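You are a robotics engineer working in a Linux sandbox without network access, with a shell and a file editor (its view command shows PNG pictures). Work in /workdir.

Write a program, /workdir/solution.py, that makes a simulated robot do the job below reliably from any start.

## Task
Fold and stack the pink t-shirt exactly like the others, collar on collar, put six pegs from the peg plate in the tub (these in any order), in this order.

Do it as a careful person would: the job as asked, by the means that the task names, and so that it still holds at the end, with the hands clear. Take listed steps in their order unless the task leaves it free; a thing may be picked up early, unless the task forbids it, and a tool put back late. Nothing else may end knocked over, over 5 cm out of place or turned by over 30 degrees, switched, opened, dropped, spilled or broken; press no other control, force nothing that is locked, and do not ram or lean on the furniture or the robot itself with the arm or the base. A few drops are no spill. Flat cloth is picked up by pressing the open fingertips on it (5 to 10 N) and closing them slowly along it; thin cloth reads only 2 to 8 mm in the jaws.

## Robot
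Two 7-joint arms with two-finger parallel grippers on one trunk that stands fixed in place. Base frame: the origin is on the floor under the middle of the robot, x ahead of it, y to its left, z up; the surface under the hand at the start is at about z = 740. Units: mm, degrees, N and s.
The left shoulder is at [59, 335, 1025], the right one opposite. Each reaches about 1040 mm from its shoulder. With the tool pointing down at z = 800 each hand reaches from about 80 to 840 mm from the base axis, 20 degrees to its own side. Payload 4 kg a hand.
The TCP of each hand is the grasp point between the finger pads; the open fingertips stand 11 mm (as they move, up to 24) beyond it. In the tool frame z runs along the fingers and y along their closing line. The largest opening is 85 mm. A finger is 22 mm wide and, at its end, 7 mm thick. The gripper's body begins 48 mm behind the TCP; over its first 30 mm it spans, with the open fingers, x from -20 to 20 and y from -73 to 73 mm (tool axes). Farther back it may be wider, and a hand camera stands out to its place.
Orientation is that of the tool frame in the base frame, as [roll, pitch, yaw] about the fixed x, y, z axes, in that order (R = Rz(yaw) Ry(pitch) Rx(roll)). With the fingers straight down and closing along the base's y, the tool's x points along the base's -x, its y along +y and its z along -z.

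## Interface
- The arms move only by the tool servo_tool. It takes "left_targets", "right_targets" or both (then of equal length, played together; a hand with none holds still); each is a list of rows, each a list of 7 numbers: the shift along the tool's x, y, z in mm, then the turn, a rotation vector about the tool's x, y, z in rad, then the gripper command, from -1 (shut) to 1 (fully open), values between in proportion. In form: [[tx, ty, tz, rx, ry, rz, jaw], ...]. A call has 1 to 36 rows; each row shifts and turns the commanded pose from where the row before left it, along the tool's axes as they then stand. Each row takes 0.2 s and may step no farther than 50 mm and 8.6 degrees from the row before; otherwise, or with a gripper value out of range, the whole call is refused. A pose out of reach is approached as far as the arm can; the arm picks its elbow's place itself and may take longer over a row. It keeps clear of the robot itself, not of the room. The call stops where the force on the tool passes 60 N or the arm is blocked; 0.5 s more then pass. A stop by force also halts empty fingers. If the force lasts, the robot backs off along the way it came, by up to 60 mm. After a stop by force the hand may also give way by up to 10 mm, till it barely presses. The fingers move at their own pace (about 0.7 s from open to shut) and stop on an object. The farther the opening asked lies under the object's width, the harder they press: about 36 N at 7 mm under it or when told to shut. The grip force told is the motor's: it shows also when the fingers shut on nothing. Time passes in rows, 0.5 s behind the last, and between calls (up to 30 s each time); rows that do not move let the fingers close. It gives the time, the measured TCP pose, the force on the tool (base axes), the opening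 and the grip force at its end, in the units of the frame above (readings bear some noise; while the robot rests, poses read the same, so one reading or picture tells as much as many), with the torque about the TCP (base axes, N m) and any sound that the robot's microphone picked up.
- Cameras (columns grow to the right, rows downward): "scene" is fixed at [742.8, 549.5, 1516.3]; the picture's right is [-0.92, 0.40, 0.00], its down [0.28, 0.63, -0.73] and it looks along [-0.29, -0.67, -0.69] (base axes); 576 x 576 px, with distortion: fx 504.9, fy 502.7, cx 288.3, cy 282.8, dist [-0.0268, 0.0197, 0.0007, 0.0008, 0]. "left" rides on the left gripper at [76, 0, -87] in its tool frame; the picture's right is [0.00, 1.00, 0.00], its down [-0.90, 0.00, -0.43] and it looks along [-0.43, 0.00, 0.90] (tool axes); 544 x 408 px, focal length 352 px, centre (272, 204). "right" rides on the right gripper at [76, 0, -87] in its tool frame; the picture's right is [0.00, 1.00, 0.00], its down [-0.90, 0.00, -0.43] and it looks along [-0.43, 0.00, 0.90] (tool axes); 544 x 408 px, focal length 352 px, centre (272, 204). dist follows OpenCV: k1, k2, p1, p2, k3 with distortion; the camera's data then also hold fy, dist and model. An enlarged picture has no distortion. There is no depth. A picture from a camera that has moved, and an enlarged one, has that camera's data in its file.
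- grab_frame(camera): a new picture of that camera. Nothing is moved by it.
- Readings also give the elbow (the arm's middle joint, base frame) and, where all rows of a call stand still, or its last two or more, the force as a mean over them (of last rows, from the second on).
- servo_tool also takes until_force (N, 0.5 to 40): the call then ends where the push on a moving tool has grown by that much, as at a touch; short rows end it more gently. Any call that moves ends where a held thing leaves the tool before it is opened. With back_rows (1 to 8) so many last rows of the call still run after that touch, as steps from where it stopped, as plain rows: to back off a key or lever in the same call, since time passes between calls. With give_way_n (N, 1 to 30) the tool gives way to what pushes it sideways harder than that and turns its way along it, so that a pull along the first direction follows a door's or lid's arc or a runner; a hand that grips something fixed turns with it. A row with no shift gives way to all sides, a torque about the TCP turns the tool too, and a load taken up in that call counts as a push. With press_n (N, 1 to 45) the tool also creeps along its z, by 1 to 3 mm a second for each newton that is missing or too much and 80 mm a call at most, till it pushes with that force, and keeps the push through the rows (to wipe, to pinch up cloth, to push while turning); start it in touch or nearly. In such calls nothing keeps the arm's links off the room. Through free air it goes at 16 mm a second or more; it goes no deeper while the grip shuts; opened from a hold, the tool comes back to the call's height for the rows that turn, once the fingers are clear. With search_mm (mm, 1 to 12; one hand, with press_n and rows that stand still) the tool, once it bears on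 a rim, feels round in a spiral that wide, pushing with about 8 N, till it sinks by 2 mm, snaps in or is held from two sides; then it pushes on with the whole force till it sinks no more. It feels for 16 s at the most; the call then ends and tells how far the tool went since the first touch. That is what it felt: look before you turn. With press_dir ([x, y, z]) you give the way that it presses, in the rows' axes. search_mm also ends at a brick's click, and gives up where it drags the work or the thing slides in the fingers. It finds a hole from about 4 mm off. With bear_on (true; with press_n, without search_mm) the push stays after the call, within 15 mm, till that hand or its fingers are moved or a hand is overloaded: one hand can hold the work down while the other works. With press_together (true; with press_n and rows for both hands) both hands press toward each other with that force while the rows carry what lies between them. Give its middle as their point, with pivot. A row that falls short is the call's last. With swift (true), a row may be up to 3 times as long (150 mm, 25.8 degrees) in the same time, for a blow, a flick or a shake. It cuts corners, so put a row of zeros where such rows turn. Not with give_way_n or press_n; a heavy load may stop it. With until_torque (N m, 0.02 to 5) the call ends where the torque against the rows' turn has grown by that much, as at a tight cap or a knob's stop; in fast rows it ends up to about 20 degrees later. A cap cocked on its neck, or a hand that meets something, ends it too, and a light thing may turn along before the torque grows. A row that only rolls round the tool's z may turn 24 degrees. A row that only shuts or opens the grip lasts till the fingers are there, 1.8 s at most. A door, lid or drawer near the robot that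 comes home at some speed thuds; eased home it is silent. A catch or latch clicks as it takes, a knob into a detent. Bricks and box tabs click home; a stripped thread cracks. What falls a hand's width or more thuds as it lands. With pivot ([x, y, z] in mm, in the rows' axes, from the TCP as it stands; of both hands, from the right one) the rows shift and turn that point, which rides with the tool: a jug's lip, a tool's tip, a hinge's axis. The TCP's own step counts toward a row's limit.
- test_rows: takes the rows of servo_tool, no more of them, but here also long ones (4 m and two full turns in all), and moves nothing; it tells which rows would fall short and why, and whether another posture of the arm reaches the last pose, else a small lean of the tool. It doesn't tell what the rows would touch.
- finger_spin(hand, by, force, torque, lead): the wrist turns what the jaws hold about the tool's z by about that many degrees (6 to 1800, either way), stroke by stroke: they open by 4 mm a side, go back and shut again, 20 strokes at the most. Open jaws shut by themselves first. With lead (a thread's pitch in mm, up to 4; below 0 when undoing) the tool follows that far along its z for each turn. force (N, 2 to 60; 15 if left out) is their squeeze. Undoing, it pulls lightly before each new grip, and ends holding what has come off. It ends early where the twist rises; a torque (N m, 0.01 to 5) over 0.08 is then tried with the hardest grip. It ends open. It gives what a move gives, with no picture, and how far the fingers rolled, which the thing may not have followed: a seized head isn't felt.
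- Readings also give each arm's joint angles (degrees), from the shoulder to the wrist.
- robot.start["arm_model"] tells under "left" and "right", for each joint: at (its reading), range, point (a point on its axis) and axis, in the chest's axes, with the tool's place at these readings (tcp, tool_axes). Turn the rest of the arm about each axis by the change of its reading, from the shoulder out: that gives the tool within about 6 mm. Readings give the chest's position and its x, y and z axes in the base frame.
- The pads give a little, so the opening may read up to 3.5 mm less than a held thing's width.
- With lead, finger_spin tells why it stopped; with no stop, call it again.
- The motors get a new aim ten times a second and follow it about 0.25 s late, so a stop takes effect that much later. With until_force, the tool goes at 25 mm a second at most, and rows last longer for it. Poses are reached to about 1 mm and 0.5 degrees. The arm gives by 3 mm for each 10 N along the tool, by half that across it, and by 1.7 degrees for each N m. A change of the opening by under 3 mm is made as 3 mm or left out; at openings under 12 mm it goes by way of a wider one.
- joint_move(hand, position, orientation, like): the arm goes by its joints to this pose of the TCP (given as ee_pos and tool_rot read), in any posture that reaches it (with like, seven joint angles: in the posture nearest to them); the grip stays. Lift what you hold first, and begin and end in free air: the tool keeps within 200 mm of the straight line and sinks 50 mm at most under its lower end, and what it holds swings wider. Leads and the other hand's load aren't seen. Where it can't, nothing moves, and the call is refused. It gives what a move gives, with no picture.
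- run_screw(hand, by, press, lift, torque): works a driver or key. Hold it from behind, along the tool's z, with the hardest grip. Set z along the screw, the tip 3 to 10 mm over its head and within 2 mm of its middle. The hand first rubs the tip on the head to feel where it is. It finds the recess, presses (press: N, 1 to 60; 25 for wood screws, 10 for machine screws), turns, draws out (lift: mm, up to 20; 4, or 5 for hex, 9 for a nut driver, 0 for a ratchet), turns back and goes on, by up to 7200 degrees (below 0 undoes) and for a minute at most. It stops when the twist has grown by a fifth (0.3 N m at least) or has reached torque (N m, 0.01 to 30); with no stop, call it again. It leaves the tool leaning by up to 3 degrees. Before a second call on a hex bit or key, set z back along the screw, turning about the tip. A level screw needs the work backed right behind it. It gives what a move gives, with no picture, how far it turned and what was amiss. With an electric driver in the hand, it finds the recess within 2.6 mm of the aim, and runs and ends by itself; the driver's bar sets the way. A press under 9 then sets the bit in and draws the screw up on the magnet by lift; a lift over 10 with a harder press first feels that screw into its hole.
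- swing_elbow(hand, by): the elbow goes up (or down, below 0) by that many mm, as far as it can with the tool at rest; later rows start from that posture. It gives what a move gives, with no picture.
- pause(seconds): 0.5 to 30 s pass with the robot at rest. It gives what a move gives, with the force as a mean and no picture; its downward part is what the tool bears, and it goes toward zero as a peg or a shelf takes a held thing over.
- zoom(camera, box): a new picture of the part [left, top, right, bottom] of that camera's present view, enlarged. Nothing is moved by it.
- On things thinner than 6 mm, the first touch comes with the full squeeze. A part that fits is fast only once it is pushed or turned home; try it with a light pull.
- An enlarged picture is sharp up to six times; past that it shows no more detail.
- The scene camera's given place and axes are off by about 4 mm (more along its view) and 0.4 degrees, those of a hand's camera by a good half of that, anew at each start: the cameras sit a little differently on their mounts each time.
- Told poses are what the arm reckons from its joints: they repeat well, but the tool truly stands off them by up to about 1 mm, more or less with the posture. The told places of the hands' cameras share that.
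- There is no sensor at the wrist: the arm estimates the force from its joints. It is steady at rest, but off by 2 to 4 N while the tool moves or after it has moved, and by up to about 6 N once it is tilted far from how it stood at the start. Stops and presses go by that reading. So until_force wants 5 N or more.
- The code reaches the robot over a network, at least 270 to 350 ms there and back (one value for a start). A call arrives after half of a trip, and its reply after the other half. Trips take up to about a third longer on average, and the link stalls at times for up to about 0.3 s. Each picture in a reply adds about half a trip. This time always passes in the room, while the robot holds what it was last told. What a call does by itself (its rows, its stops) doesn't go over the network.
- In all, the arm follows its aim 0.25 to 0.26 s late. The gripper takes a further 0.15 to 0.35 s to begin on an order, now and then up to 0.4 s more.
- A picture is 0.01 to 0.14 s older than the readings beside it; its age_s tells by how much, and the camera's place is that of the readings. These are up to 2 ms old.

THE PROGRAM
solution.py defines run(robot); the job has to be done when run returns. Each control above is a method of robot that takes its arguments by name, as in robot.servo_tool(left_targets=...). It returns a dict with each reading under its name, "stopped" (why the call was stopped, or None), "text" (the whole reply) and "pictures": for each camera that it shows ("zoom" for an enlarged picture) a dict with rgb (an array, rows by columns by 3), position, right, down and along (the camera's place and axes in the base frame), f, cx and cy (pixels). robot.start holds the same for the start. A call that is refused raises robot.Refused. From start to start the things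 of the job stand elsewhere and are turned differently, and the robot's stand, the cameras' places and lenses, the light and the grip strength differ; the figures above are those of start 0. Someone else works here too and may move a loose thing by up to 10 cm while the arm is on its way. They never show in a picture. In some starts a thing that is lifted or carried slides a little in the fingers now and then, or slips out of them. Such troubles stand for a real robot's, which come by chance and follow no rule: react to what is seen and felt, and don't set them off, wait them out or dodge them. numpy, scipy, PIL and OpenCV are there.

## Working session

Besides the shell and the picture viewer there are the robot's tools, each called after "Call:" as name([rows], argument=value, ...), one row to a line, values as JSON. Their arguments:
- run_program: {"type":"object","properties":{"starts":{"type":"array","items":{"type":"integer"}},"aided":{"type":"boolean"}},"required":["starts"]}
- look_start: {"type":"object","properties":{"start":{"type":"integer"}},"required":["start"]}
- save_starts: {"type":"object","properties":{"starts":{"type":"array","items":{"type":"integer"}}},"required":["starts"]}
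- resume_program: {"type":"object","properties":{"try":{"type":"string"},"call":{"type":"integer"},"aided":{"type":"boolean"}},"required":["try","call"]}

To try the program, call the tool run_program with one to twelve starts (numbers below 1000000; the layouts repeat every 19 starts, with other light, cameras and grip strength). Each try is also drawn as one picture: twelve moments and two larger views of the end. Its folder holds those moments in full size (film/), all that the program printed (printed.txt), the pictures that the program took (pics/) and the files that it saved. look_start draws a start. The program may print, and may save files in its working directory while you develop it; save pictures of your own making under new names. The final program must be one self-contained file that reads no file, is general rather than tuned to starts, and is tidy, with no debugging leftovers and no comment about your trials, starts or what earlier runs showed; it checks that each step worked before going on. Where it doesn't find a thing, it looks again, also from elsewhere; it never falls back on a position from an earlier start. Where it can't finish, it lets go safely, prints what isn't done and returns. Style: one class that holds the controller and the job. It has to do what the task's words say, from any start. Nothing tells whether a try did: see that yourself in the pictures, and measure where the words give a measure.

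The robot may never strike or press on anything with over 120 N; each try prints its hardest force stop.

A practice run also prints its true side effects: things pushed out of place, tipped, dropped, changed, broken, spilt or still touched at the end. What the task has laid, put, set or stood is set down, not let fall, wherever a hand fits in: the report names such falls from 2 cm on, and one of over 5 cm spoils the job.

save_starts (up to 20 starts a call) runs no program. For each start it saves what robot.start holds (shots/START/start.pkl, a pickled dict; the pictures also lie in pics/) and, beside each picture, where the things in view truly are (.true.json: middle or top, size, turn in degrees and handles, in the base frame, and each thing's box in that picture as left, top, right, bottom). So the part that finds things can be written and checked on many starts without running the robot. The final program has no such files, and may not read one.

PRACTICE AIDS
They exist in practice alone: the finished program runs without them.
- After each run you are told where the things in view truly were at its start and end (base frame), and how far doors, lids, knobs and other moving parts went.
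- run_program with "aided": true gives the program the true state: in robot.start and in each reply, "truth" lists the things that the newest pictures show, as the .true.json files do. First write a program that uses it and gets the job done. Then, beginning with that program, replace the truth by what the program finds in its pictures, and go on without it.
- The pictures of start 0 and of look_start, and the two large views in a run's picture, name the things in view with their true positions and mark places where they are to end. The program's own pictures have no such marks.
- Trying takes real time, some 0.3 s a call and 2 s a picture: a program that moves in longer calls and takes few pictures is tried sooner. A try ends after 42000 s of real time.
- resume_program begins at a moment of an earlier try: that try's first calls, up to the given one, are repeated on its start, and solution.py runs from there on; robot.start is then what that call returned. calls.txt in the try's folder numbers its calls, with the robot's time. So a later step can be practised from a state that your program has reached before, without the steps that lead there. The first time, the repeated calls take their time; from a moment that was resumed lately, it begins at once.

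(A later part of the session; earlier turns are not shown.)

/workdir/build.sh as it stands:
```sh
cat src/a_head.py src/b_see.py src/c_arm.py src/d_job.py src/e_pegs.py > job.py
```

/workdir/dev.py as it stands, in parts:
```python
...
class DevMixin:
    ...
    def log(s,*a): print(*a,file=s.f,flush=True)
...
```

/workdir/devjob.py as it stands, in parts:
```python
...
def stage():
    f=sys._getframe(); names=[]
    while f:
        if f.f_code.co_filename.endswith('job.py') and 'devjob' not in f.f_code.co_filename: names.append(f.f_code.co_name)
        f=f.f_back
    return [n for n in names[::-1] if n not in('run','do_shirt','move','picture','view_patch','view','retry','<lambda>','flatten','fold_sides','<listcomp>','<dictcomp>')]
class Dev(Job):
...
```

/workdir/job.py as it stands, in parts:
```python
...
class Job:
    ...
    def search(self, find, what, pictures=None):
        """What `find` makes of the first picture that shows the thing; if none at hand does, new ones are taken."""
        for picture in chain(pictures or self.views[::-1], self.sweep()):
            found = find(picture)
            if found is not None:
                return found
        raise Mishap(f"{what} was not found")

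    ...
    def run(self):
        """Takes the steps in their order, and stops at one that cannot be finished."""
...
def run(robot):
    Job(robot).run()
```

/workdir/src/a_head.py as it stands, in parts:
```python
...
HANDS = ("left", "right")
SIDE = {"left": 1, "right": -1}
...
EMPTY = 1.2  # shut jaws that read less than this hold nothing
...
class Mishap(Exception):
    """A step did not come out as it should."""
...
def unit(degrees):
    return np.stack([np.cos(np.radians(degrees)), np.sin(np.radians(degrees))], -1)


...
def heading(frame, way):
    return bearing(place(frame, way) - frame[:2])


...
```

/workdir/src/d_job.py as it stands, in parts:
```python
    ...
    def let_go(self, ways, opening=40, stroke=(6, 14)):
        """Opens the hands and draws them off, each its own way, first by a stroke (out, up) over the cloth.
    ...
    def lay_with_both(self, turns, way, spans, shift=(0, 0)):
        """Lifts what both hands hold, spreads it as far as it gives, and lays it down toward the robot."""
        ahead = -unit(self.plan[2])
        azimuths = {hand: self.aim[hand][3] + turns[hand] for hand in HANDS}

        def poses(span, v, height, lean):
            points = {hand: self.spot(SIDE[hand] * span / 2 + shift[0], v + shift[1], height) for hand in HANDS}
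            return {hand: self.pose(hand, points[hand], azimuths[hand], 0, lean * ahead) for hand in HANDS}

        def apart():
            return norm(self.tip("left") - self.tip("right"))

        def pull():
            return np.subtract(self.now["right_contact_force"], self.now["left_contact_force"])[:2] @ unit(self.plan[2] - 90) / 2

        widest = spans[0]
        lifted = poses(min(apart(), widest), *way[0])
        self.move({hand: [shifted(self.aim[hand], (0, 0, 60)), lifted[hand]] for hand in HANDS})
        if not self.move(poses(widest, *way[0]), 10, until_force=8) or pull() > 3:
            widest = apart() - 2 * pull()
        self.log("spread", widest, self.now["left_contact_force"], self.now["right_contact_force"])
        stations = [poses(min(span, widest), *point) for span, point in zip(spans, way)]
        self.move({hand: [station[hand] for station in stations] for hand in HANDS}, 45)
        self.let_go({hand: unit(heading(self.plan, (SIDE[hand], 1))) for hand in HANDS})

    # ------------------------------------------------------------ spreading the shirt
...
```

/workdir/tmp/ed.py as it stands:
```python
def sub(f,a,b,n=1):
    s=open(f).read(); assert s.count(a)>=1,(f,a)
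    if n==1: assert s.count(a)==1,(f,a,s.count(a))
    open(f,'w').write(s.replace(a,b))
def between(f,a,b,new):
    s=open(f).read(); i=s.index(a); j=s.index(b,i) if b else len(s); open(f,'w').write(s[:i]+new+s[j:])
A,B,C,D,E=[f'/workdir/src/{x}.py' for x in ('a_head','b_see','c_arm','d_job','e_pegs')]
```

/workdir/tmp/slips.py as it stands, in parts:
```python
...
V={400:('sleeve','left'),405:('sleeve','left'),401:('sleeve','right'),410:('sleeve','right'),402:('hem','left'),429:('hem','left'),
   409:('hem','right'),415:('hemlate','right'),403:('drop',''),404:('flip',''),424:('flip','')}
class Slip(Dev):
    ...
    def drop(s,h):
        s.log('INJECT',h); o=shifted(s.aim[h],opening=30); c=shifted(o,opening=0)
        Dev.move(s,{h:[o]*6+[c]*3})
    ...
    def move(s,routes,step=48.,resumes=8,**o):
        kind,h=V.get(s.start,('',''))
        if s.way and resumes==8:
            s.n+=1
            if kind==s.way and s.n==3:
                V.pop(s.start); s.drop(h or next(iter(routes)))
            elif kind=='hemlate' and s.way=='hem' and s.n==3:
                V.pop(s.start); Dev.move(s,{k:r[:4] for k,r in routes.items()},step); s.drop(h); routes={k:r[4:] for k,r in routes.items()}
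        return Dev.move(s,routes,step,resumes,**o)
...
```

```bash
cd /workdir && cat > tmp/dry39.py <<'EOF'
import sys,os; sys.path.insert(0,'/workdir'); sys.path.insert(0,'/workdir/tmp')
import fake,solution,pickle,numpy as np
from job import *
out=pickle.load(open('tmp/flat_all.pkl','rb'))
class Fk(fake.Fake):
    def grab_frame(s,camera):
        st=solution.stage(); d=sys._getframe(1).f_locals['s'].d
        if 'see_shirt' in st:
            plan,P=s.seq.pop(0); p=dict(P); p['position']=np.array(p['position'])+np.r_[d.plan[:2]-plan[:2],0]
        elif 'see_pile' in st: p=s.P['04pile'] if 'sweep' not in st else s.P['03s']
        elif st[0]=='draw_out_heap': p=s.P['00s' if s.off[1]>=100 else '01s']
        else: p=s.P[('00s' if camera=='left' else '01s') if d.plan is None else '05patch']
        return dict(s.st,pictures={camera:p})
def G(k,*i): return [(out[k][0],out[k][1][j]) for j in i]
for st,seq in ((424,G('028_310',0,1,2)*3),(405,G('038_893006',0,1,2,3,4)+G('028_310',1,2)),(415,G('038_19016',0,1,2)),(403,G('038_58904',0,1,2))):
    os.makedirs(f'/tmp/fake_start{st}',exist_ok=True); os.chdir(f'/tmp/fake_start{st}'); os.system('rm -f *'); f=Fk(st); f.seq=seq; solution.run(f); print(st,round(f.st['time_s']))
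    os.system("grep -E '^> (hem|fit|INJ|DONE|touch)|Error|Mishap' log.txt")
EOF
python3 tmp/dry39.py 2>&1 | cut -c1-170 | tail -70
```

```text
> touch {l[-98 -8 -53] r[-17 0.00 -0.00]} 63
> hem 0 [[1 0.55]] 314 5
> touch {l[-37 34 -25] r[-127 -0.00 -0.00]} 39
> fit [-9 -7 1.31] 4 3 4
> touch {r[-81 0.00 -0.00]} 6
> touch {l[-98 -8 -53] r[-17 0.00 -0.00]} 63
> hem 0 [[1 0.55]] 314 5
> touch {l[-37 34 -25] r[-127 -0.00 -0.00]} 39
> fit [-9 -7 1.31] 4 3 4
> touch {r[-81 0.00 -0.00]} 6
> touch {l[-98 -8 -53] r[-17 0.00 -0.00]} 63
> hem 0 [[1 0.55]] 314 5
> touch {l[-37 34 -25] r[-127 -0.00 -0.00]} 39
> fit [-9 -7 1.31] 4 3 4
> DONE
> touch {l[-87 2 -48] r[-33 0.00 -0.00]} 68
> INJECT left
> hem 0 [[1 0.55]] 210 13
> touch {l[9 16 2] r[24 0.00 0.00]} 20
> hem 1 [[1 0.20]] 235 14
> touch {l[-20 15 -5] r[-25 -7 3]} 65
> hem 2 [[1 0.20]] 226 10
> touch {l[-125 -5 -7] r[-104 -0.00 -0.00]} 18
> hem 3 [[1 0.55] [0.20 -1]] 267 97
> touch {l[-75 14 -52] r[-72 11 -34]} 915
> hem 4 [[1 0.55] [0.20 -1]] 314 5
> touch {l[-37 34 -25] r[-127 -0.00 -0.00]} 39
> fit [-9 -7 1.31] 4 3 4
> DONE
> touch {l[35 0.00 0.00] r[-11 0.00 -0.00]} 10
> hem 0 [[1 0.55]] 312 6
> touch {l[-45 6 -6] r[-135 -0.00 -0.00]} 26
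> INJECT right
> fit [-19 6 -0.75] 4 4 3
> DONE
> INJECT left
> touch {l[33 0.00 0.00] r[-11 0.00 -0.00]} 12
> hem 0 [[1 0.55]] 307 7
> touch {l[-37 0.00 -0.00] r[53 0.00 0.00]} 23
> fit [-16 1.30 -3] 5 4 3
> DONE
424 261
  STRAIN left [ 423. -633.  913.] 732 ['bring_out_hem', 'lay_anew', 'spread', 'pinch']
  STRAIN left [ 423. -633.  896.] 739 ['bring_out_hem', 'lay_anew', 'spread', 'pinch']
  STRAIN left [ 423. -633.  879.] 750 ['bring_out_hem', 'lay_anew', 'spread', 'pinch']
  STRAIN left [ 423. -633.  862.] 766 ['bring_out_hem', 'lay_anew', 'spread', 'pinch']
  STRAIN left [ 423. -633.  845.] 785 ['bring_out_hem', 'lay_anew', 'spread', 'pinch']
  STRAIN left [ 423. -633.  814.] 785 ['bring_out_hem', 'lay_anew', 'spread', 'pinch']
  STRAIN left [ 423. -633.  782.] 787 ['bring_out_hem', 'lay_anew', 'spread', 'pinch']
  STRAIN left [ 423. -633.  774.] 788 ['bring_out_hem', 'lay_anew', 'spread', 'pinch']
  STRAIN left [ 423. -633.  766.] 789 ['bring_out_hem', 'lay_anew', 'spread', 'pinch']
  STRAIN left [ 423. -633.  757.] 789 ['bring_out_hem', 'lay_anew', 'spread', 'pinch']
  STRAIN left [ 423. -633.  757.] 789 ['bring_out_hem', 'lay_anew', 'spread', 'pinch']
  STRAIN left [ 426. -631.  758.] 789 ['bring_out_hem', 'lay_anew', 'spread', 'pinch']
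  STRAIN left [ 429. -630.  759.] 789 ['bring_out_hem', 'lay_anew', 'spread', 'pinch']
  STRAIN left [ 431. -629.  758.] 789 ['bring_out_hem', 'lay_anew', 'spread', 'pinch']
  STRAIN left [ 431. -629.  758.] 789 ['bring_out_hem', 'lay_anew', 'spread', 'pinch']
  STRAIN left [ 431. -629.  758.] 789 ['bring_out_hem', 'lay_anew', 'spread', 'pinch']
  STRAIN left [ 431. -629.  788.] 787 ['bring_out_hem', 'lay_anew', 'spread', 'lay_with_both']
  STRAIN left [ 431. -629.  818.] 785 ['bring_out_hem', 'lay_anew', 'spread', 'lay_with_both']
  STRAIN left [ 447. -598.  848.] 767 ['bring_out_hem', 'lay_anew', 'spread', 'lay_with_both']
  STRAIN left [ 464. -567.  878.] 752 ['bring_out_hem', 'lay_anew', 'spread', 'lay_with_both']
  STRAIN left [ 480. -535.  907.] 739 ['bring_out_hem', 'lay_anew', 'spread', 'lay_with_both']
405 200
415 102
403 95
```

```bash
cd /workdir && python3 - <<'EOF'
import re,glob,collections
vals=[]
for f in glob.glob('runs/02[058]_*/log.txt')+glob.glob('runs/019_*/log.txt'):
    for l in open(f):
        m=re.search(r'se (\S+)',l)
        if m and m[1].endswith('lay_with_'):
            for o in re.findall(r' o([-\d.]+)',l): vals.append((float(o),f[5:20],l[:4]))
vals.sort(); print(vals[:25],len(vals))
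EOF
grep -h "held thing" runs/0[12]*/log.txt | cut -c1-260 | head -20
```

```text
[(0.0, '019_start215/lo', ' 46 '), (2.0, '019_start210/lo', ' 44 '), (2.0, '019_start220/lo', ' 44 '), (2.0, '019_start220/lo', ' 46 '), (2.0, '019_start226/lo', ' 31 '), (2.0, '019_start226/lo', ' 32 '), (2.0, '019_start226/lo', ' 33 '), (2.0, '025_start296/lo', ' 55 '), (2.0, '025_start296/lo', ' 56 '), (2.0, '025_start296/lo', ' 57 '), (2.2, '025_start277/lo', ' 47 '), (2.2, '025_start277/lo', ' 55 '), (2.2, '025_start277/lo', ' 56 '), (2.2, '025_start277/lo', ' 57 '), (2.2, '025_start302/lo', ' 42 '), (2.2, '025_start302/lo', ' 43 '), (2.2, '025_start302/lo', ' 44 '), (2.3, '019_start212/lo', ' 38 '), (2.3, '019_start212/lo', ' 39 '), (2.3, '019_start212/lo', ' 40 '), (2.3, '020_start253/lo', ' 55 '), (2.3, '020_start253/lo', ' 56 '), (2.3, '020_start253/lo', ' 57 '), (2.3, '028_start307/lo', ' 40 '), (2.3, '028_start307/lo', ' 41 ')] 720
 59 2048 t168.8 se fold_in_h.pinch      |l 300 59 768 F -3 1 12 o2.3 J 19 -42 53 30 |r 307 -79 769 F -1 -3 3 o2.3 J 4 -51 65 23 stopped in row 10 (left hand): the held thing left the tool; the commanded pose is now the measured 
 20  109 t 52.9 se                      |r 395 -649 776 F 0 0 1 o0.0 J -62 -13 -34 173 stopped in row 27 (right hand): the held thing left the tool; the commanded pose is now the measured
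 28 1062 t 81.6 se retry.spread_by.pinch |l 501 -203 771 F 2 -1 4 o2.5 J 36 -24 7 -99 |r 510 -377 770 F -1 0 -2 o4.0 J -5 7 -11 -6 stopped in row 9 (left hand): the held thing left the tool; the commanded pose is now the measured o
 46 2279 t123.7 se turn_over.lay_with_  |l 481 -344 827 F 2 2 0 o0.0 J 54 -26 34 56 |r 522 -631 830 F 1 1 1 o2.9 J -8 49 -48 14 stopped in row 17 (left hand): the held thing left the tool; the commanded pose is now the measured 
```

```bash
cd /workdir && python3 - <<'EOF'
import sys; sys.path.insert(0,'/workdir/tmp')
from ed import *
sub(D,'''        stations = [poses(min(span, widest), *point) for span, point in zip(spans, way)]
        self.move({hand: [station[hand] for station in stations] for hand in HANDS}, 45)
        self.let_go({hand: unit(heading(self.plan, (SIDE[hand], 1))) for hand in HANDS})
''','''        holders = [hand for hand in HANDS if self.now[hand + "_opening"] > EMPTY]
        if not holders:
            raise Mishap("the shirt slipped out of both hands")
        if len(holders) == 1:  # laid down the middle, the shirt stays in reach of both hands
            widest = 0
        stations = [poses(min(span, widest), *point) for span, point in zip(spans, way)]
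        self.move({hand: [station[hand] for station in stations] for hand in holders}, 45)
        self.let_go({hand: unit(heading(self.plan, (SIDE[hand], 1))) for hand in holders})
''')
# the injected slip has to come before the check
s=open('tmp/slips.py').read()
s=s.replace('''            if kind==s.way and s.n==3:
                V.pop(s.start); s.drop(h or next(iter(routes)))
''','''            if kind==s.way and s.n==(3 if kind=='drop' else 2):
                V.pop(s.start); h=h or next(iter(routes)); r=Dev.move(s,routes,step,resumes,**o) if kind!='drop' else None
                s.drop(h)
                if kind!='drop': return r
''')
open('tmp/slips.py','w').write(s)
EOF
sh build.sh; cp tmp/slips.py solution.py; python3 tmp/dry39.py 2>&1 | grep -v STRAIN | cut -c1-170 | tail -32
```

```text
> fit [-9 -7 1.31] 4 3 4
> DONE
> touch {l[-87 2 -48] r[-33 0.00 -0.00]} 68
> INJECT left
> hem 0 [[1 0.55]] 210 13
> touch {l[9 16 2] r[24 0.00 0.00]} 20
> hem 1 [[1 0.20]] 235 14
> touch {l[-20 15 -5] r[-25 -7 3]} 65
> hem 2 [[1 0.20]] 226 10
> touch {l[-125 -5 -7] r[-104 -0.00 -0.00]} 18
> hem 3 [[1 0.55] [0.20 -1]] 267 97
> touch {l[-75 14 -52] r[-72 11 -34]} 915
> hem 4 [[1 0.55] [0.20 -1]] 314 5
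> touch {l[-37 34 -25] r[-127 -0.00 -0.00]} 39
> fit [-9 -7 1.31] 4 3 4
> DONE
> touch {l[35 0.00 0.00] r[-11 0.00 -0.00]} 10
> hem 0 [[1 0.55]] 312 6
> touch {l[-45 6 -6] r[-135 -0.00 -0.00]} 26
> INJECT right
> fit [-19 6 -0.75] 4 4 3
> DONE
> INJECT left
> touch {l[33 0.00 0.00] r[-11 0.00 -0.00]} 12
> hem 0 [[1 0.55]] 307 7
> touch {l[-37 0.00 -0.00] r[53 0.00 0.00]} 23
> fit [-16 1.30 -3] 5 4 3
> DONE
424 261
405 200
415 102
403 95
```

Call:
run_program(starts=[893006,400,405,401,410,402,429,409,415,403,404,424])

```text
start 893006: the program ran to its end; ended at 205 s after 71 calls; force stops 0; side effects: none; picture: runs/039_start893006/film.png
truly, at the start (base frame, mm): pink t-shirt middle [934.0, -155.0, 772.0], its own corners (two of the hem, then the upper outer ends) [[1012.0, -140.0, 741.0], [941.0, -158.0, 741.0], [872.0, -64.0, 741.0], [999.0, -224.0, 741.0]], the middle of its top edge [848.0, -144.0, 745.0], 21% lying open; peg middle [468.0, -137.0, 752.0], turned -1.0 degrees; tub top [741.0, -193.0, 744.0], turned -13.0 degrees; peg middle [461.0, -213.0, 752.0], turned -5.0 degrees; peg middle [456.0, -174.0, 752.0], turned 173.0 degrees; peg middle [475.0, -61.0, 752.0], turned -8.0 degrees; peg middle [470.0, -23.0, 752.0], turned 178.0 degrees; peg middle [463.0, -98.0, 752.0], turned 175.0 degrees; peg plate middle [465.0, -118.0, 745.0], turned 175.0 degrees; top frame middle [500.0, 170.0, 745.0], turned -90.0 degrees; corner knob middle [620.0, 160.0, 752.0], turned -90.0 degrees; grooved post middle [700.0, 165.0, 829.0], turned -90.0 degrees; corner knob middle [620.0, 215.0, 752.0], turned -90.0 degrees; grooved post middle [700.0, 215.0, 829.0], turned -90.0 degrees; corner knob middle [620.0, 270.0, 752.0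], turned -90.0 degrees; tub middle [741.0, -193.0, 778.0], turned -13.0 degrees
truly, at the end (base frame, mm): pink t-shirt middle [591.0, -461.0, 743.0], its own corners (two of the hem, then the upper outer ends) [[384.0, -643.0, 746.0], [374.0, -363.0, 755.0], [674.0, -212.0, 748.0], [734.0, -683.0, 749.0]], the middle of its top edge [792.0, -439.0, 742.0], 97% lying open; peg middle [468.0, -137.0, 752.0], turned -1.0 degrees; tub top [741.0, -193.0, 744.0], turned -13.0 degrees; peg middle [461.0, -213.0, 752.0], turned -5.0 degrees; peg middle [456.0, -174.0, 752.0], turned 173.0 degrees; peg middle [475.0, -61.0, 752.0], turned -8.0 degrees; peg middle [470.0, -23.0, 752.0], turned 178.0 degrees; peg middle [463.0, -98.0, 752.0], turned 175.0 degrees; top frame middle [500.0, 170.0, 745.0], turned -90.0 degrees; grooved post middle [700.0, 265.0, 829.0], turned -90.0 degrees; grooved post middle [700.0, 215.0, 829.0], turned -90.0 degrees; grooved post middle [700.0, 165.0, 829.0], turned -90.0 degrees; corner knob middle [620.0, 270.0, 752.0], turned -90.0 degrees; corner knob middle [620.0, 215.0, 752.0], turned -90.0 degrees

start 400: the program ran to its end; ended at 382 s after 131 calls; force stops 0; side effects: none; picture: runs/039_start400/film.png
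truly, at the start (base frame, mm): pink t-shirt middle [765.0, -65.0, 772.0], its own corners (two of the hem, then the upper outer ends) [[844.0, -64.0, 741.0], [771.0, -69.0, 741.0], [719.0, 36.0, 741.0], [816.0, -144.0, 741.0]], the middle of its top edge [682.0, -39.0, 745.0], 21% lying open; peg middle [393.0, -45.0, 752.0], turned -165.0 degrees; tub top [590.0, -16.0, 744.0], turned -11.0 degrees; peg middle [389.0, -6.0, 752.0], turned 18.0 degrees; peg middle [412.0, -79.0, 752.0], turned 21.0 degrees; peg middle [365.0, 66.0, 752.0], turned 16.0 degrees; peg middle [345.0, 99.0, 752.0], turned -162.0 degrees; peg middle [369.0, 27.0, 752.0], turned -158.0 degrees; grooved post middle [550.0, 315.0, 829.0], turned -90.0 degrees; grooved post middle [550.0, 365.0, 829.0], turned -90.0 degrees; corner knob middle [470.0, 310.0, 752.0], turned -90.0 degrees; grooved post middle [550.0, 415.0, 829.0], turned -90.0 degrees; corner knob middle [470.0, 365.0, 752.0], turned -90.0 degrees; tub middle [590.0, -16.0, 778.0], turned -11.0 degrees; top frame middle [350.0, 320.0, 745.0], turned -90.0 degrees; corner knob middle [470.0, 420.0, 752.0], turned -90.0 degrees
truly, at the end (base frame, mm): pink t-shirt middle [463.0, -333.0, 744.0], its own corners (two of the hem, then the upper outer ends) [[252.0, -474.0, 754.0], [253.0, -194.0, 754.0], [593.0, -146.0, 766.0], [573.0, -567.0, 744.0]], the middle of its top edge [664.0, -327.0, 743.0], 96% lying open; peg middle [393.0, -45.0, 752.0], turned -165.0 degrees; tub top [593.0, -5.0, 744.0], turned -12.0 degrees; peg middle [388.0, -6.0, 752.0], turned 18.0 degrees; peg middle [412.0, -79.0, 752.0], turned 21.0 degrees; peg middle [365.0, 66.0, 752.0], turned 16.0 degrees; peg middle [345.0, 99.0, 752.0], turned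 -162.0 degrees; peg middle [369.0, 27.0, 752.0], turned -158.0 degrees; grooved post middle [550.0, 315.0, 829.0], turned -90.0 degrees; grooved post middle [550.0, 365.0, 829.0], turned -90.0 degrees; grooved post middle [550.0, 415.0, 829.0], turned -90.0 degrees; corner knob middle [470.0, 310.0, 752.0], turned -90.0 degrees; corner knob middle [470.0, 365.0, 752.0], turned -90.0 degrees; top frame middle [350.0, 320.0, 745.0], turned -90.0 degrees; corner knob middle [470.0, 420.0, 752.0], turned -90.0 degrees

start 405: the program ran to its end; ended at 241 s after 82 calls; force stops 0; side effects: none; picture: runs/039_start405/film.png
truly, at the start (base frame, mm): pink t-shirt middle [934.0, -155.0, 772.0], its own corners (two of the hem, then the upper outer ends) [[1012.0, -140.0, 741.0], [941.0, -158.0, 741.0], [872.0, -64.0, 741.0], [999.0, -224.0, 741.0]], the middle of its top edge [848.0, -144.0, 745.0], 21% lying open; peg middle [468.0, -137.0, 752.0], turned -1.0 degrees; tub top [741.0, -193.0, 744.0], turned -13.0 degrees; peg middle [461.0, -213.0, 752.0], turned -5.0 degrees; peg middle [456.0, -174.0, 752.0], turned 173.0 degrees; peg middle [475.0, -61.0, 752.0], turned -8.0 degrees; peg middle [470.0, -23.0, 752.0], turned 178.0 degrees; peg middle [463.0, -98.0, 752.0], turned 175.0 degrees; grooved post middle [700.0, 165.0, 829.0], turned -90.0 degrees; grooved post middle [700.0, 215.0, 829.0], turned -90.0 degrees; corner knob middle [620.0, 160.0, 752.0], turned -90.0 degrees; top frame middle [500.0, 170.0, 745.0], turned -90.0 degrees; peg plate middle [465.0, -118.0, 745.0], turned 175.0 degrees; tub middle [741.0, -193.0, 778.0], turned -13.0 degrees; grooved post middle [700.0, 265.0, 829.0], turned -90.0 degrees;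 corner knob middle [620.0, 215.0, 752.0], turned -90.0 degrees
truly, at the end (base frame, mm): pink t-shirt middle [609.0, -481.0, 744.0], its own corners (two of the hem, then the upper outer ends) [[407.0, -652.0, 754.0], [389.0, -354.0, 754.0], [723.0, -260.0, 744.0], [747.0, -684.0, 750.0]], the middle of its top edge [805.0, -458.0, 742.0], 94% lying open; peg middle [468.0, -137.0, 752.0], turned -1.0 degrees; tub top [741.0, -193.0, 744.0], turned -13.0 degrees; peg middle [461.0, -213.0, 752.0], turned -5.0 degrees; peg middle [456.0, -174.0, 752.0], turned 173.0 degrees; peg middle [475.0, -61.0, 752.0], turned -8.0 degrees; peg middle [470.0, -23.0, 752.0], turned 178.0 degrees; peg middle [463.0, -98.0, 752.0], turned 175.0 degrees; top frame middle [500.0, 170.0, 745.0], turned -90.0 degrees; grooved post middle [700.0, 265.0, 829.0], turned -90.0 degrees; grooved post middle [700.0, 215.0, 829.0], turned -90.0 degrees; grooved post middle [700.0, 165.0, 829.0], turned -90.0 degrees; corner knob middle [620.0, 270.0, 752.0], turned -90.0 degrees; corner knob middle [620.0, 215.0, 752.0], turned -90.0 degrees

start 401: the program ran to its end; ended at 245 s after 86 calls; force stops 0; side effects: none; picture: runs/039_start401/film.png
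truly, at the start (base frame, mm): pink t-shirt middle [784.0, 12.0, 772.0], its own corners (two of the hem, then the upper outer ends) [[863.0, 19.0, 741.0], [791.0, 9.0, 741.0], [732.0, 109.0, 741.0], [842.0, -63.0, 741.0]], the middle of its top edge [700.0, 32.0, 745.0], 21% lying open; peg middle [317.0, -100.0, 752.0], turned -17.0 degrees; tub top [597.0, 16.0, 744.0], turned 7.0 degrees; peg middle [348.0, 10.0, 752.0], turned 164.0 degrees; peg middle [374.0, 81.0, 752.0], turned 160.0 degrees; peg middle [323.0, -62.0, 752.0], turned 157.0 degrees; peg middle [343.0, -29.0, 752.0], turned -20.0 degrees; peg middle [368.0, 43.0, 752.0], turned -22.0 degrees; grooved post middle [550.0, 315.0, 829.0], turned -90.0 degrees; grooved post middle [550.0, 365.0, 829.0], turned -90.0 degrees; grooved post middle [550.0, 415.0, 829.0], turned -90.0 degrees; corner knob middle [470.0, 310.0, 752.0], turned -90.0 degrees; corner knob middle [470.0, 365.0, 752.0], turned -90.0 degrees; top frame middle [350.0, 320.0, 745.0], turned -90.0 degrees; corner knob middle [470.0, 420.0, 752.0], turned -90.0 degrees; tub middle [597.0, 16.0, 778.0], turned 7.0 degrees
truly, at the end (base frame, mm): pink t-shirt middle [354.0, -275.0, 751.0], its own corners (two of the hem, then the upper outer ends) [[506.0, -326.0, 759.0], [291.0, -478.0, 763.0], [519.0, -323.0, 751.0], [353.0, -215.0, 742.0]], the middle of its top edge [386.0, -118.0, 756.0], 45% lying open; peg middle [312.0, -103.0, 752.0], turned -32.0 degrees; tub top [597.0, 16.0, 744.0], turned 7.0 degrees; peg middle [348.0, 10.0, 752.0], turned 164.0 degrees; peg middle [374.0, 81.0, 752.0], turned 160.0 degrees; peg middle [323.0, -62.0, 752.0], turned 157.0 degrees; peg middle [343.0, -29.0, 752.0], turned -20.0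 degrees; peg middle [368.0, 43.0, 752.0], turned -22.0 degrees; grooved post middle [550.0, 315.0, 829.0], turned -90.0 degrees; grooved post middle [550.0, 365.0, 829.0], turned -90.0 degrees; grooved post middle [550.0, 415.0, 829.0], turned -90.0 degrees; corner knob middle [470.0, 310.0, 752.0], turned -90.0 degrees; corner knob middle [470.0, 365.0, 752.0], turned -90.0 degrees; top frame middle [350.0, 320.0, 745.0], turned -90.0 degrees; corner knob middle [470.0, 420.0, 752.0], turned -90.0 degrees
EXC

start 410: the program ran to its end; ended at 206 s after 72 calls; force stops 0; side effects: none; picture: runs/039_start410/film.png
truly, at the start (base frame, mm): pink t-shirt middle [843.0, -287.0, 772.0], its own corners (two of the hem, then the upper outer ends) [[919.0, -264.0, 741.0], [851.0, -289.0, 741.0], [772.0, -202.0, 741.0], [914.0, -349.0, 741.0]], the middle of its top edge [756.0, -284.0, 745.0], 20% lying open; peg middle [405.0, -319.0, 752.0], turned 13.0 degrees; tub top [635.0, -279.0, 744.0], turned -5.0 degrees; peg middle [391.0, -244.0, 752.0], turned 10.0 degrees; peg middle [362.0, -134.0, 752.0], turned -170.0 degrees; peg middle [376.0, -208.0, 752.0], turned -166.0 degrees; peg middle [390.0, -283.0, 752.0], turned -173.0 degrees; peg middle [377.0, -169.0, 752.0], turned 8.0 degrees; top frame middle [400.0, 70.0, 745.0], turned -90.0 degrees; grooved post middle [600.0, 65.0, 829.0], turned -90.0 degrees; corner knob middle [520.0, 60.0, 752.0], turned -90.0 degrees; grooved post middle [600.0, 115.0, 829.0], turned -90.0 degrees; corner knob middle [520.0, 115.0, 752.0], turned -90.0 degrees; grooved post middle [600.0, 165.0, 829.0], turned -90.0 degrees; peg plate middle [383.0, -226.0, 745.0], turned 10.0 degrees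; corner knob middle [520.0, 170.0, 752.0], turned -90.0 degrees
truly, at the end (base frame, mm): pink t-shirt middle [539.0, -561.0, 744.0], its own corners (two of the hem, then the upper outer ends) [[296.0, -470.0, 753.0], [366.0, -753.0, 755.0], [694.0, -761.0, 746.0], [614.0, -374.0, 767.0]], the middle of its top edge [726.0, -520.0, 745.0], 94% lying open; peg middle [405.0, -319.0, 752.0], turned 13.0 degrees; tub top [635.0, -279.0, 744.0], turned -5.0 degrees; peg middle [391.0, -244.0, 752.0], turned 10.0 degrees; peg middle [362.0, -134.0, 752.0], turned -170.0 degrees; peg middle [376.0, -208.0, 752.0], turned -166.0 degrees; peg middle [390.0, -283.0, 752.0], turned -173.0 degrees; peg middle [377.0, -169.0, 752.0], turned 8.0 degrees; grooved post middle [600.0, 165.0, 829.0], turned -90.0 degrees; grooved post middle [600.0, 115.0, 829.0], turned -90.0 degrees; corner knob middle [520.0, 170.0, 752.0], turned -90.0 degrees; grooved post middle [600.0, 65.0, 829.0], turned -90.0 degrees; corner knob middle [520.0, 115.0, 752.0], turned -90.0 degrees

start 402: the program ran to its end; ended at 370 s after 119 calls; force stops 0; side effects: none; picture: runs/039_start402/film.png
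truly, at the start (base frame, mm): pink t-shirt middle [829.0, 50.0, 772.0], its own corners (two of the hem, then the upper outer ends) [[908.0, 52.0, 741.0], [835.0, 46.0, 741.0], [782.0, 150.0, 741.0], [881.0, -29.0, 741.0]], the middle of its top edge [746.0, 75.0, 745.0], 20% lying open; peg middle [448.0, -13.0, 752.0], turned 7.0 degrees; tub top [640.0, 90.0, 744.0], turned 3.0 degrees; peg middle [452.0, -88.0, 752.0], turned 3.0 degrees; peg middle [434.0, 101.0, 752.0], turned -174.0 degrees; peg middle [438.0, 25.0, 752.0], turned -177.0 degrees; peg middle [442.0, -51.0, 752.0], turned -179.0 degrees; peg middle [444.0, 63.0, 752.0], turned 0.0 degrees; grooved post middle [600.0, 365.0, 829.0], turned -90.0 degrees; grooved post middle [600.0, 415.0, 829.0], turned -90.0 degrees; corner knob middle [520.0, 360.0, 752.0], turned -90.0 degrees; grooved post middle [600.0, 465.0, 829.0], turned -90.0 degrees; top frame middle [400.0, 370.0, 745.0], turned -90.0 degrees; corner knob middle [520.0, 415.0, 752.0], turned -90.0 degrees; peg plate middle [443.0, 6.0, 745.0], turned -177.0 degrees; tub middle [640.0, 90.0, 778.0], turned 3.0 degrees
truly, at the end (base frame, mm): pink t-shirt middle [517.0, -285.0, 744.0], its own corners (two of the hem, then the upper outer ends) [[322.0, -158.0, 757.0], [305.0, -423.0, 750.0], [632.0, -515.0, 752.0], [601.0, -55.0, 753.0]], the middle of its top edge [708.0, -278.0, 742.0], 91% lying open; peg middle [448.0, -13.0, 752.0], turned 7.0 degrees; tub top [640.0, 90.0, 744.0], turned 3.0 degrees; peg middle [452.0, -88.0, 752.0], turned 3.0 degrees; peg middle [434.0, 101.0, 752.0], turned -174.0 degrees; peg middle [438.0, 25.0, 752.0], turned -177.0 degrees; peg middle [442.0, -51.0, 752.0], turned -179.0 degrees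; peg middle [444.0, 63.0, 752.0], turned 0.0 degrees; grooved post middle [600.0, 365.0, 829.0], turned -90.0 degrees; grooved post middle [600.0, 415.0, 829.0], turned -90.0 degrees; corner knob middle [520.0, 360.0, 752.0], turned -90.0 degrees; top frame middle [400.0, 370.0, 745.0], turned -90.0 degrees; grooved post middle [600.0, 465.0, 829.0], turned -90.0 degrees; corner knob middle [520.0, 415.0, 752.0], turned -90.0 degrees

start 429: the program ran to its end; ended at 351 s after 123 calls; force stops 0; side effects: child tee on the floor; picture: runs/039_start429/film.png
truly, at the start (base frame, mm): pink t-shirt middle [843.0, -286.0, 772.0], its own corners (two of the hem, then the upper outer ends) [[919.0, -264.0, 741.0], [851.0, -288.0, 741.0], [772.0, -202.0, 741.0], [915.0, -349.0, 741.0]], the middle of its top edge [757.0, -284.0, 745.0], 20% lying open; peg middle [405.0, -319.0, 752.0], turned 13.0 degrees; peg middle [391.0, -244.0, 752.0], turned 10.0 degrees; peg middle [362.0, -133.0, 752.0], turned -170.0 degrees; peg middle [376.0, -208.0, 752.0], turned -166.0 degrees; peg middle [390.0, -283.0, 752.0], turned -173.0 degrees; peg middle [377.0, -169.0, 752.0], turned 8.0 degrees; top frame middle [400.0, 70.0, 745.0], turned -90.0 degrees; grooved post middle [600.0, 65.0, 829.0], turned -90.0 degrees; corner knob middle [520.0, 60.0, 752.0], turned -90.0 degrees; grooved post middle [600.0, 115.0, 829.0], turned -90.0 degrees; peg plate middle [384.0, -226.0, 745.0], turned 10.0 degrees; corner knob middle [520.0, 115.0, 752.0], turned -90.0 degrees; grooved post middle [600.0, 165.0, 829.0], turned -90.0 degrees; corner knob middle [520.0, 170.0, 752.0], turned -90.0 degrees; tub middle [636.0, -279.0, 778.0], turned -5.0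 degrees
truly, at the end (base frame, mm): peg middle [404.0, -319.0, 752.0], turned 13.0 degrees; tub top [636.0, -279.0, 744.0], turned -5.0 degrees; peg middle [390.0, -244.0, 752.0], turned 10.0 degrees; peg middle [362.0, -133.0, 752.0], turned -170.0 degrees; peg middle [376.0, -208.0, 752.0], turned -166.0 degrees; peg middle [389.0, -283.0, 752.0], turned -173.0 degrees; peg middle [377.0, -169.0, 752.0], turned 8.0 degrees; peg plate middle [383.0, -226.0, 745.0], turned 10.0 degrees; tub middle [636.0, -279.0, 778.0], turned -5.0 degrees
EXC

start 409: the program ran to its end; ended at 381 s after 121 calls; force stops 0; side effects: none; picture: runs/039_start409/film.png
truly, at the start (base frame, mm): pink t-shirt middle [749.0, 424.0, 772.0], its own corners (two of the hem, then the upper outer ends) [[828.0, 427.0, 741.0], [756.0, 420.0, 741.0], [701.0, 523.0, 741.0], [803.0, 346.0, 741.0]], the middle of its top edge [665.0, 447.0, 745.0], 21% lying open; peg middle [369.0, 451.0, 752.0], turned -34.0 degrees; tub top [552.0, 426.0, 744.0], turned 1.0 degrees; peg middle [292.0, 320.0, 752.0], turned -31.0 degrees; peg middle [331.0, 385.0, 752.0], turned -27.0 degrees; peg middle [305.0, 356.0, 752.0], turned 147.0 degrees; peg middle [382.0, 487.0, 752.0], turned 152.0 degrees; peg middle [343.0, 422.0, 752.0], turned 149.0 degrees; tub middle [552.0, 426.0, 778.0], turned 1.0 degrees; grooved post middle [500.0, 765.0, 829.0], turned -90.0 degrees; folded blue t-shirt middle [364.0, -213.0, 775.0], turned -89.0 degrees; folded yellow t-shirt middle [374.0, -209.0, 754.0], turned -91.0 degrees; clothes tray middle [369.0, -208.0, 746.0], turned -90.0 degrees; peg plate middle [337.0, 403.0, 745.0], turned 149.0 degrees; grooved post middle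 [500.0, 815.0, 829.0], turned -90.0 degrees; corner knob middle [420.0, 760.0, 752.0], turned -90.0 degrees
truly, at the end (base frame, mm): pink t-shirt middle [321.0, 79.0, 753.0], its own corners (two of the hem, then the upper outer ends) [[444.0, 132.0, 756.0], [205.0, 241.0, 760.0], [491.0, 175.0, 744.0], [272.0, -97.0, 782.0]], the middle of its top edge [346.0, 12.0, 742.0], 39% lying open; peg middle [369.0, 451.0, 752.0], turned -34.0 degrees; tub top [552.0, 426.0, 744.0], turned 1.0 degrees; peg middle [292.0, 320.0, 752.0], turned -31.0 degrees; peg middle [331.0, 385.0, 752.0], turned -27.0 degrees; peg middle [305.0, 356.0, 752.0], turned 147.0 degrees; peg middle [382.0, 487.0, 752.0], turned 152.0 degrees; peg middle [343.0, 422.0, 752.0], turned 149.0 degrees; folded blue t-shirt middle [365.0, -217.0, 775.0], turned -88.0 degrees; folded yellow t-shirt middle [375.0, -212.0, 754.0], turned -90.0 degrees; clothes tray middle [370.0, -213.0, 746.0], turned -89.0 degrees
EXC

start 415: the program ran to its end; ended at 211 s after 73 calls; force stops 0; side effects: none; picture: runs/039_start415/film.png
truly, at the start (base frame, mm): pink t-shirt middle [774.0, 98.0, 772.0], its own corners (two of the hem, then the upper outer ends) [[852.0, 108.0, 741.0], [781.0, 95.0, 741.0], [717.0, 194.0, 741.0], [834.0, 26.0, 741.0]], the middle of its top edge [688.0, 115.0, 745.0], 20% lying open; peg middle [344.0, 8.0, 752.0], turned -179.0 degrees; tub top [579.0, 161.0, 744.0], turned -21.0 degrees; peg middle [345.0, 123.0, 752.0], turned 0.0 degrees; peg middle [354.0, -29.0, 752.0], turned 3.0 degrees; peg middle [349.0, 47.0, 752.0], turned 7.0 degrees; peg middle [335.0, 160.0, 752.0], turned -174.0 degrees; peg middle [339.0, 84.0,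 752.0], turned -177.0 degrees; grooved post middle [550.0, 415.0, 829.0], turned -90.0 degrees; tub middle [579.0, 161.0, 778.0], turned -21.0 degrees; peg plate middle [344.0, 66.0, 745.0], turned -177.0 degrees; grooved post middle [550.0, 465.0, 829.0], turned -90.0 degrees; corner knob middle [470.0, 410.0, 752.0], turned -90.0 degrees; top frame middle [350.0, 420.0, 745.0], turned -90.0 degrees; corner knob middle [470.0, 465.0, 752.0], turned -90.0 degrees; grooved post middle [550.0, 515.0, 829.0], turned -90.0 degrees
truly, at the end (base frame, mm): pink t-shirt middle [466.0, -239.0, 745.0], its own corners (two of the hem, then the upper outer ends) [[282.0, -374.0, 768.0], [256.0, -103.0, 750.0], [586.0, -3.0, 746.0], [575.0, -463.0, 751.0]], the middle of its top edge [663.0, -238.0, 742.0], 91% lying open; peg middle [344.0, 8.0, 752.0], turned -179.0 degrees; tub top [579.0, 161.0, 744.0], turned -21.0 degrees; peg middle [345.0, 123.0, 752.0], turned 0.0 degrees; peg middle [354.0, -29.0, 752.0], turned 3.0 degrees; peg middle [349.0, 47.0, 752.0], turned 7.0 degrees; peg middle [335.0, 160.0, 752.0], turned -174.0 degrees; peg middle [339.0, 84.0, 752.0], turned -177.0 degrees; grooved post middle [550.0, 415.0, 829.0], turned -90.0 degrees; grooved post middle [550.0, 465.0, 829.0], turned -90.0 degrees; corner knob middle [470.0, 410.0, 752.0], turned -90.0 degrees; grooved post middle [550.0, 515.0, 829.0], turned -90.0 degrees; tub middle [579.0, 161.0, 778.0], turned -21.0 degrees; top frame middle [350.0, 420.0, 745.0], turned -90.0 degrees; corner knob middle [470.0, 465.0, 752.0], turned -90.0 degrees

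start 403: the program ran to its end; ended at 152 s after 47 calls; force stops 0; side effects: none; picture: runs/039_start403/film.png
truly, at the start (base frame, mm): pink t-shirt middle [737.0, 227.0, 772.0], its own corners (two of the hem, then the upper outer ends) [[816.0, 216.0, 741.0], [743.0, 222.0, 741.0], [708.0, 333.0, 741.0], [776.0, 140.0, 741.0]], the middle of its top edge [659.0, 265.0, 745.0], 21% lying open; peg middle [352.0, 322.0, 752.0], turned 167.0 degrees; peg middle [335.0, 248.0, 752.0], turned 171.0 degrees; peg middle [318.0, 174.0, 752.0], turned 164.0 degrees; peg middle [334.0, 209.0, 752.0], turned -13.0 degrees; peg middle [351.0, 283.0, 752.0], turned -15.0 degrees; peg middle [317.0, 135.0, 752.0], turned -10.0 degrees; grooved post middle [500.0, 565.0, 829.0], turned -90.0 degrees; grooved post middle [500.0, 615.0, 829.0], turned -90.0 degrees; grooved post middle [500.0, 665.0, 829.0], turned -90.0 degrees; corner knob middle [420.0, 560.0, 752.0], turned -90.0 degrees; corner knob middle [420.0, 615.0, 752.0], turned -90.0 degrees; peg plate middle [335.0, 228.0, 745.0], turned -13.0 degrees; corner knob middle [420.0, 670.0, 752.0], turned -90.0 degrees; top frame middle [300.0, 570.0, 745.0], turned -90.0 degrees; tub middle [537.0, 312.0, 778.0], turned -1.0 degrees
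truly, at the end (base frame, mm): pink t-shirt middle [422.0, -88.0, 744.0], its own corners (two of the hem, then the upper outer ends) [[231.0, -221.0, 757.0], [221.0, 46.0, 750.0], [519.0, 153.0, 742.0], [547.0, -315.0, 743.0]], the middle of its top edge [623.0, -74.0, 742.0], 95% lying open; peg middle [352.0, 322.0, 752.0], turned 167.0 degrees; tub top [537.0, 312.0, 744.0], turned -1.0 degrees; peg middle [335.0, 248.0, 752.0], turned 171.0 degrees; peg middle [318.0, 174.0, 752.0], turned 164.0 degrees; peg middle [334.0, 209.0, 752.0], turned -13.0 degrees; peg middle [351.0, 283.0, 752.0], turned -15.0 degrees; peg middle [317.0, 135.0, 752.0], turned -10.0 degrees; grooved post middle [500.0, 565.0, 829.0], turned -90.0 degrees; grooved post middle [500.0, 615.0, 829.0], turned -90.0 degrees; grooved post middle [500.0, 665.0, 829.0], turned -90.0 degrees; tub middle [537.0, 312.0, 778.0], turned -1.0 degrees; corner knob middle [420.0, 560.0, 752.0], turned -90.0 degrees; corner knob middle [420.0, 615.0, 752.0], turned -90.0 degrees

start 404: the program ran to its end; ended at 392 s after 128 calls; force stops 0; side effects: none; picture: runs/039_start404/film.png
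truly, at the start (base frame, mm): pink t-shirt middle [833.0, 338.0, 772.0], its own corners (two of the hem, then the upper outer ends) [[913.0, 337.0, 741.0], [840.0, 334.0, 741.0], [791.0, 440.0, 741.0], [883.0, 257.0, 741.0]], the middle of its top edge [751.0, 367.0, 745.0], 20% lying open; peg middle [414.0, 311.0, 752.0], turned -168.0 degrees; tub top [643.0, 406.0, 744.0], turned -13.0 degrees; peg middle [378.0, 459.0, 752.0], turned -163.0 degrees; peg middle [413.0, 350.0, 752.0], turned 18.0 degrees; peg middle [395.0, 424.0, 752.0], turned 11.0 degrees; peg middle [431.0, 276.0, 752.0], turned 14.0 degrees; peg middle [396.0, 385.0, 752.0], turned -166.0 degrees; grooved post middle [600.0, 665.0, 829.0], turned -90.0 degrees; grooved post middle [600.0, 715.0, 829.0], turned -90.0 degrees; corner knob middle [520.0, 660.0, 752.0], turned -90.0 degrees; grooved post middle [600.0, 765.0, 829.0], turned -90.0 degrees; corner knob middle [520.0, 715.0, 752.0], turned -90.0 degrees; top frame middle [400.0, 670.0, 745.0], turned -90.0 degrees; corner knob middle [520.0, 770.0, 752.0], turned -90.0 degrees; tub middle [643.0, 406.0, 778.0], turned -13.0 degrees
truly, at the end (base frame, mm): pink t-shirt middle [521.0, -17.0, 744.0], its own corners (two of the hem, then the upper outer ends) [[320.0, -185.0, 756.0], [295.0, 105.0, 749.0], [617.0, 148.0, 741.0], [651.0, -227.0, 749.0]], the middle of its top edge [714.0, 14.0, 742.0], 93% lying open; peg middle [414.0, 311.0, 752.0], turned -168.0 degrees; tub top [643.0, 406.0, 744.0], turned -13.0 degrees; peg middle [378.0, 459.0, 752.0], turned -163.0 degrees; peg middle [413.0, 350.0, 752.0], turned 18.0 degrees; peg middle [395.0, 424.0, 752.0], turned 11.0 degrees; peg middle [431.0, 276.0, 752.0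], turned 14.0 degrees; peg middle [396.0, 385.0, 752.0], turned -166.0 degrees; grooved post middle [600.0, 665.0, 829.0], turned -90.0 degrees; peg plate middle [405.0, 367.0, 745.0], turned -166.0 degrees; tub middle [643.0, 406.0, 778.0], turned -13.0 degrees

start 424: the program ran to its end; ended at 515 s after 168 calls; force stops 0; side effects: none; picture: runs/039_start424/film.png
truly, at the start (base frame, mm): pink t-shirt middle [934.0, -155.0, 772.0], its own corners (two of the hem, then the upper outer ends) [[1012.0, -140.0, 741.0], [941.0, -158.0, 741.0], [872.0, -64.0, 741.0], [999.0, -224.0, 741.0]], the middle of its top edge [848.0, -144.0, 745.0], 21% lying open; peg middle [468.0, -137.0, 752.0], turned -1.0 degrees; peg middle [461.0, -213.0, 752.0], turned -5.0 degrees; peg middle [456.0, -174.0, 752.0], turned 173.0 degrees; peg middle [475.0, -61.0, 752.0], turned -8.0 degrees; peg middle [470.0, -23.0, 752.0], turned 178.0 degrees; peg middle [463.0, -98.0, 752.0], turned 175.0 degrees; top frame middle [500.0, 170.0, 745.0], turned -90.0 degrees; grooved post middle [700.0, 165.0, 829.0], turned -90.0 degrees; corner knob middle [620.0, 160.0, 752.0], turned -90.0 degrees; grooved post middle [700.0, 215.0, 829.0], turned -90.0 degrees; peg plate middle [465.0, -118.0, 745.0], turned 175.0 degrees; corner knob middle [620.0, 215.0, 752.0], turned -90.0 degrees; grooved post middle [700.0, 265.0, 829.0], turned -90.0 degrees; corner knob middle [620.0, 270.0, 752.0], turned -90.0 degrees
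truly, at the end (base frame, mm): pink t-shirt middle [607.0, -476.0, 743.0], its own corners (two of the hem, then the upper outer ends) [[424.0, -659.0, 756.0], [380.0, -374.0, 762.0], [677.0, -220.0, 748.0], [753.0, -690.0, 742.0]], the middle of its top edge [804.0, -438.0, 742.0], 98% lying open; peg middle [468.0, -137.0, 752.0], turned -1.0 degrees; tub top [741.0, -193.0, 744.0], turned -13.0 degrees; peg middle [461.0, -213.0, 752.0], turned -5.0 degrees; peg middle [456.0, -174.0, 752.0], turned 173.0 degrees; peg middle [475.0, -61.0, 752.0], turned -8.0 degrees; peg middle [470.0, -23.0, 752.0], turned 178.0 degrees; peg middle [463.0, -98.0, 752.0], turned 175.0 degrees; top frame middle [500.0, 170.0, 745.0], turned -90.0 degrees; grooved post middle [700.0, 265.0, 829.0], turned -90.0 degrees; grooved post middle [700.0, 215.0, 829.0], turned -90.0 degrees; grooved post middle [700.0, 165.0, 829.0], turned -90.0 degrees; corner knob middle [620.0, 270.0, 752.0], turned -90.0 degrees; corner knob middle [620.0, 215.0, 752.0], turned -90.0 degrees
```

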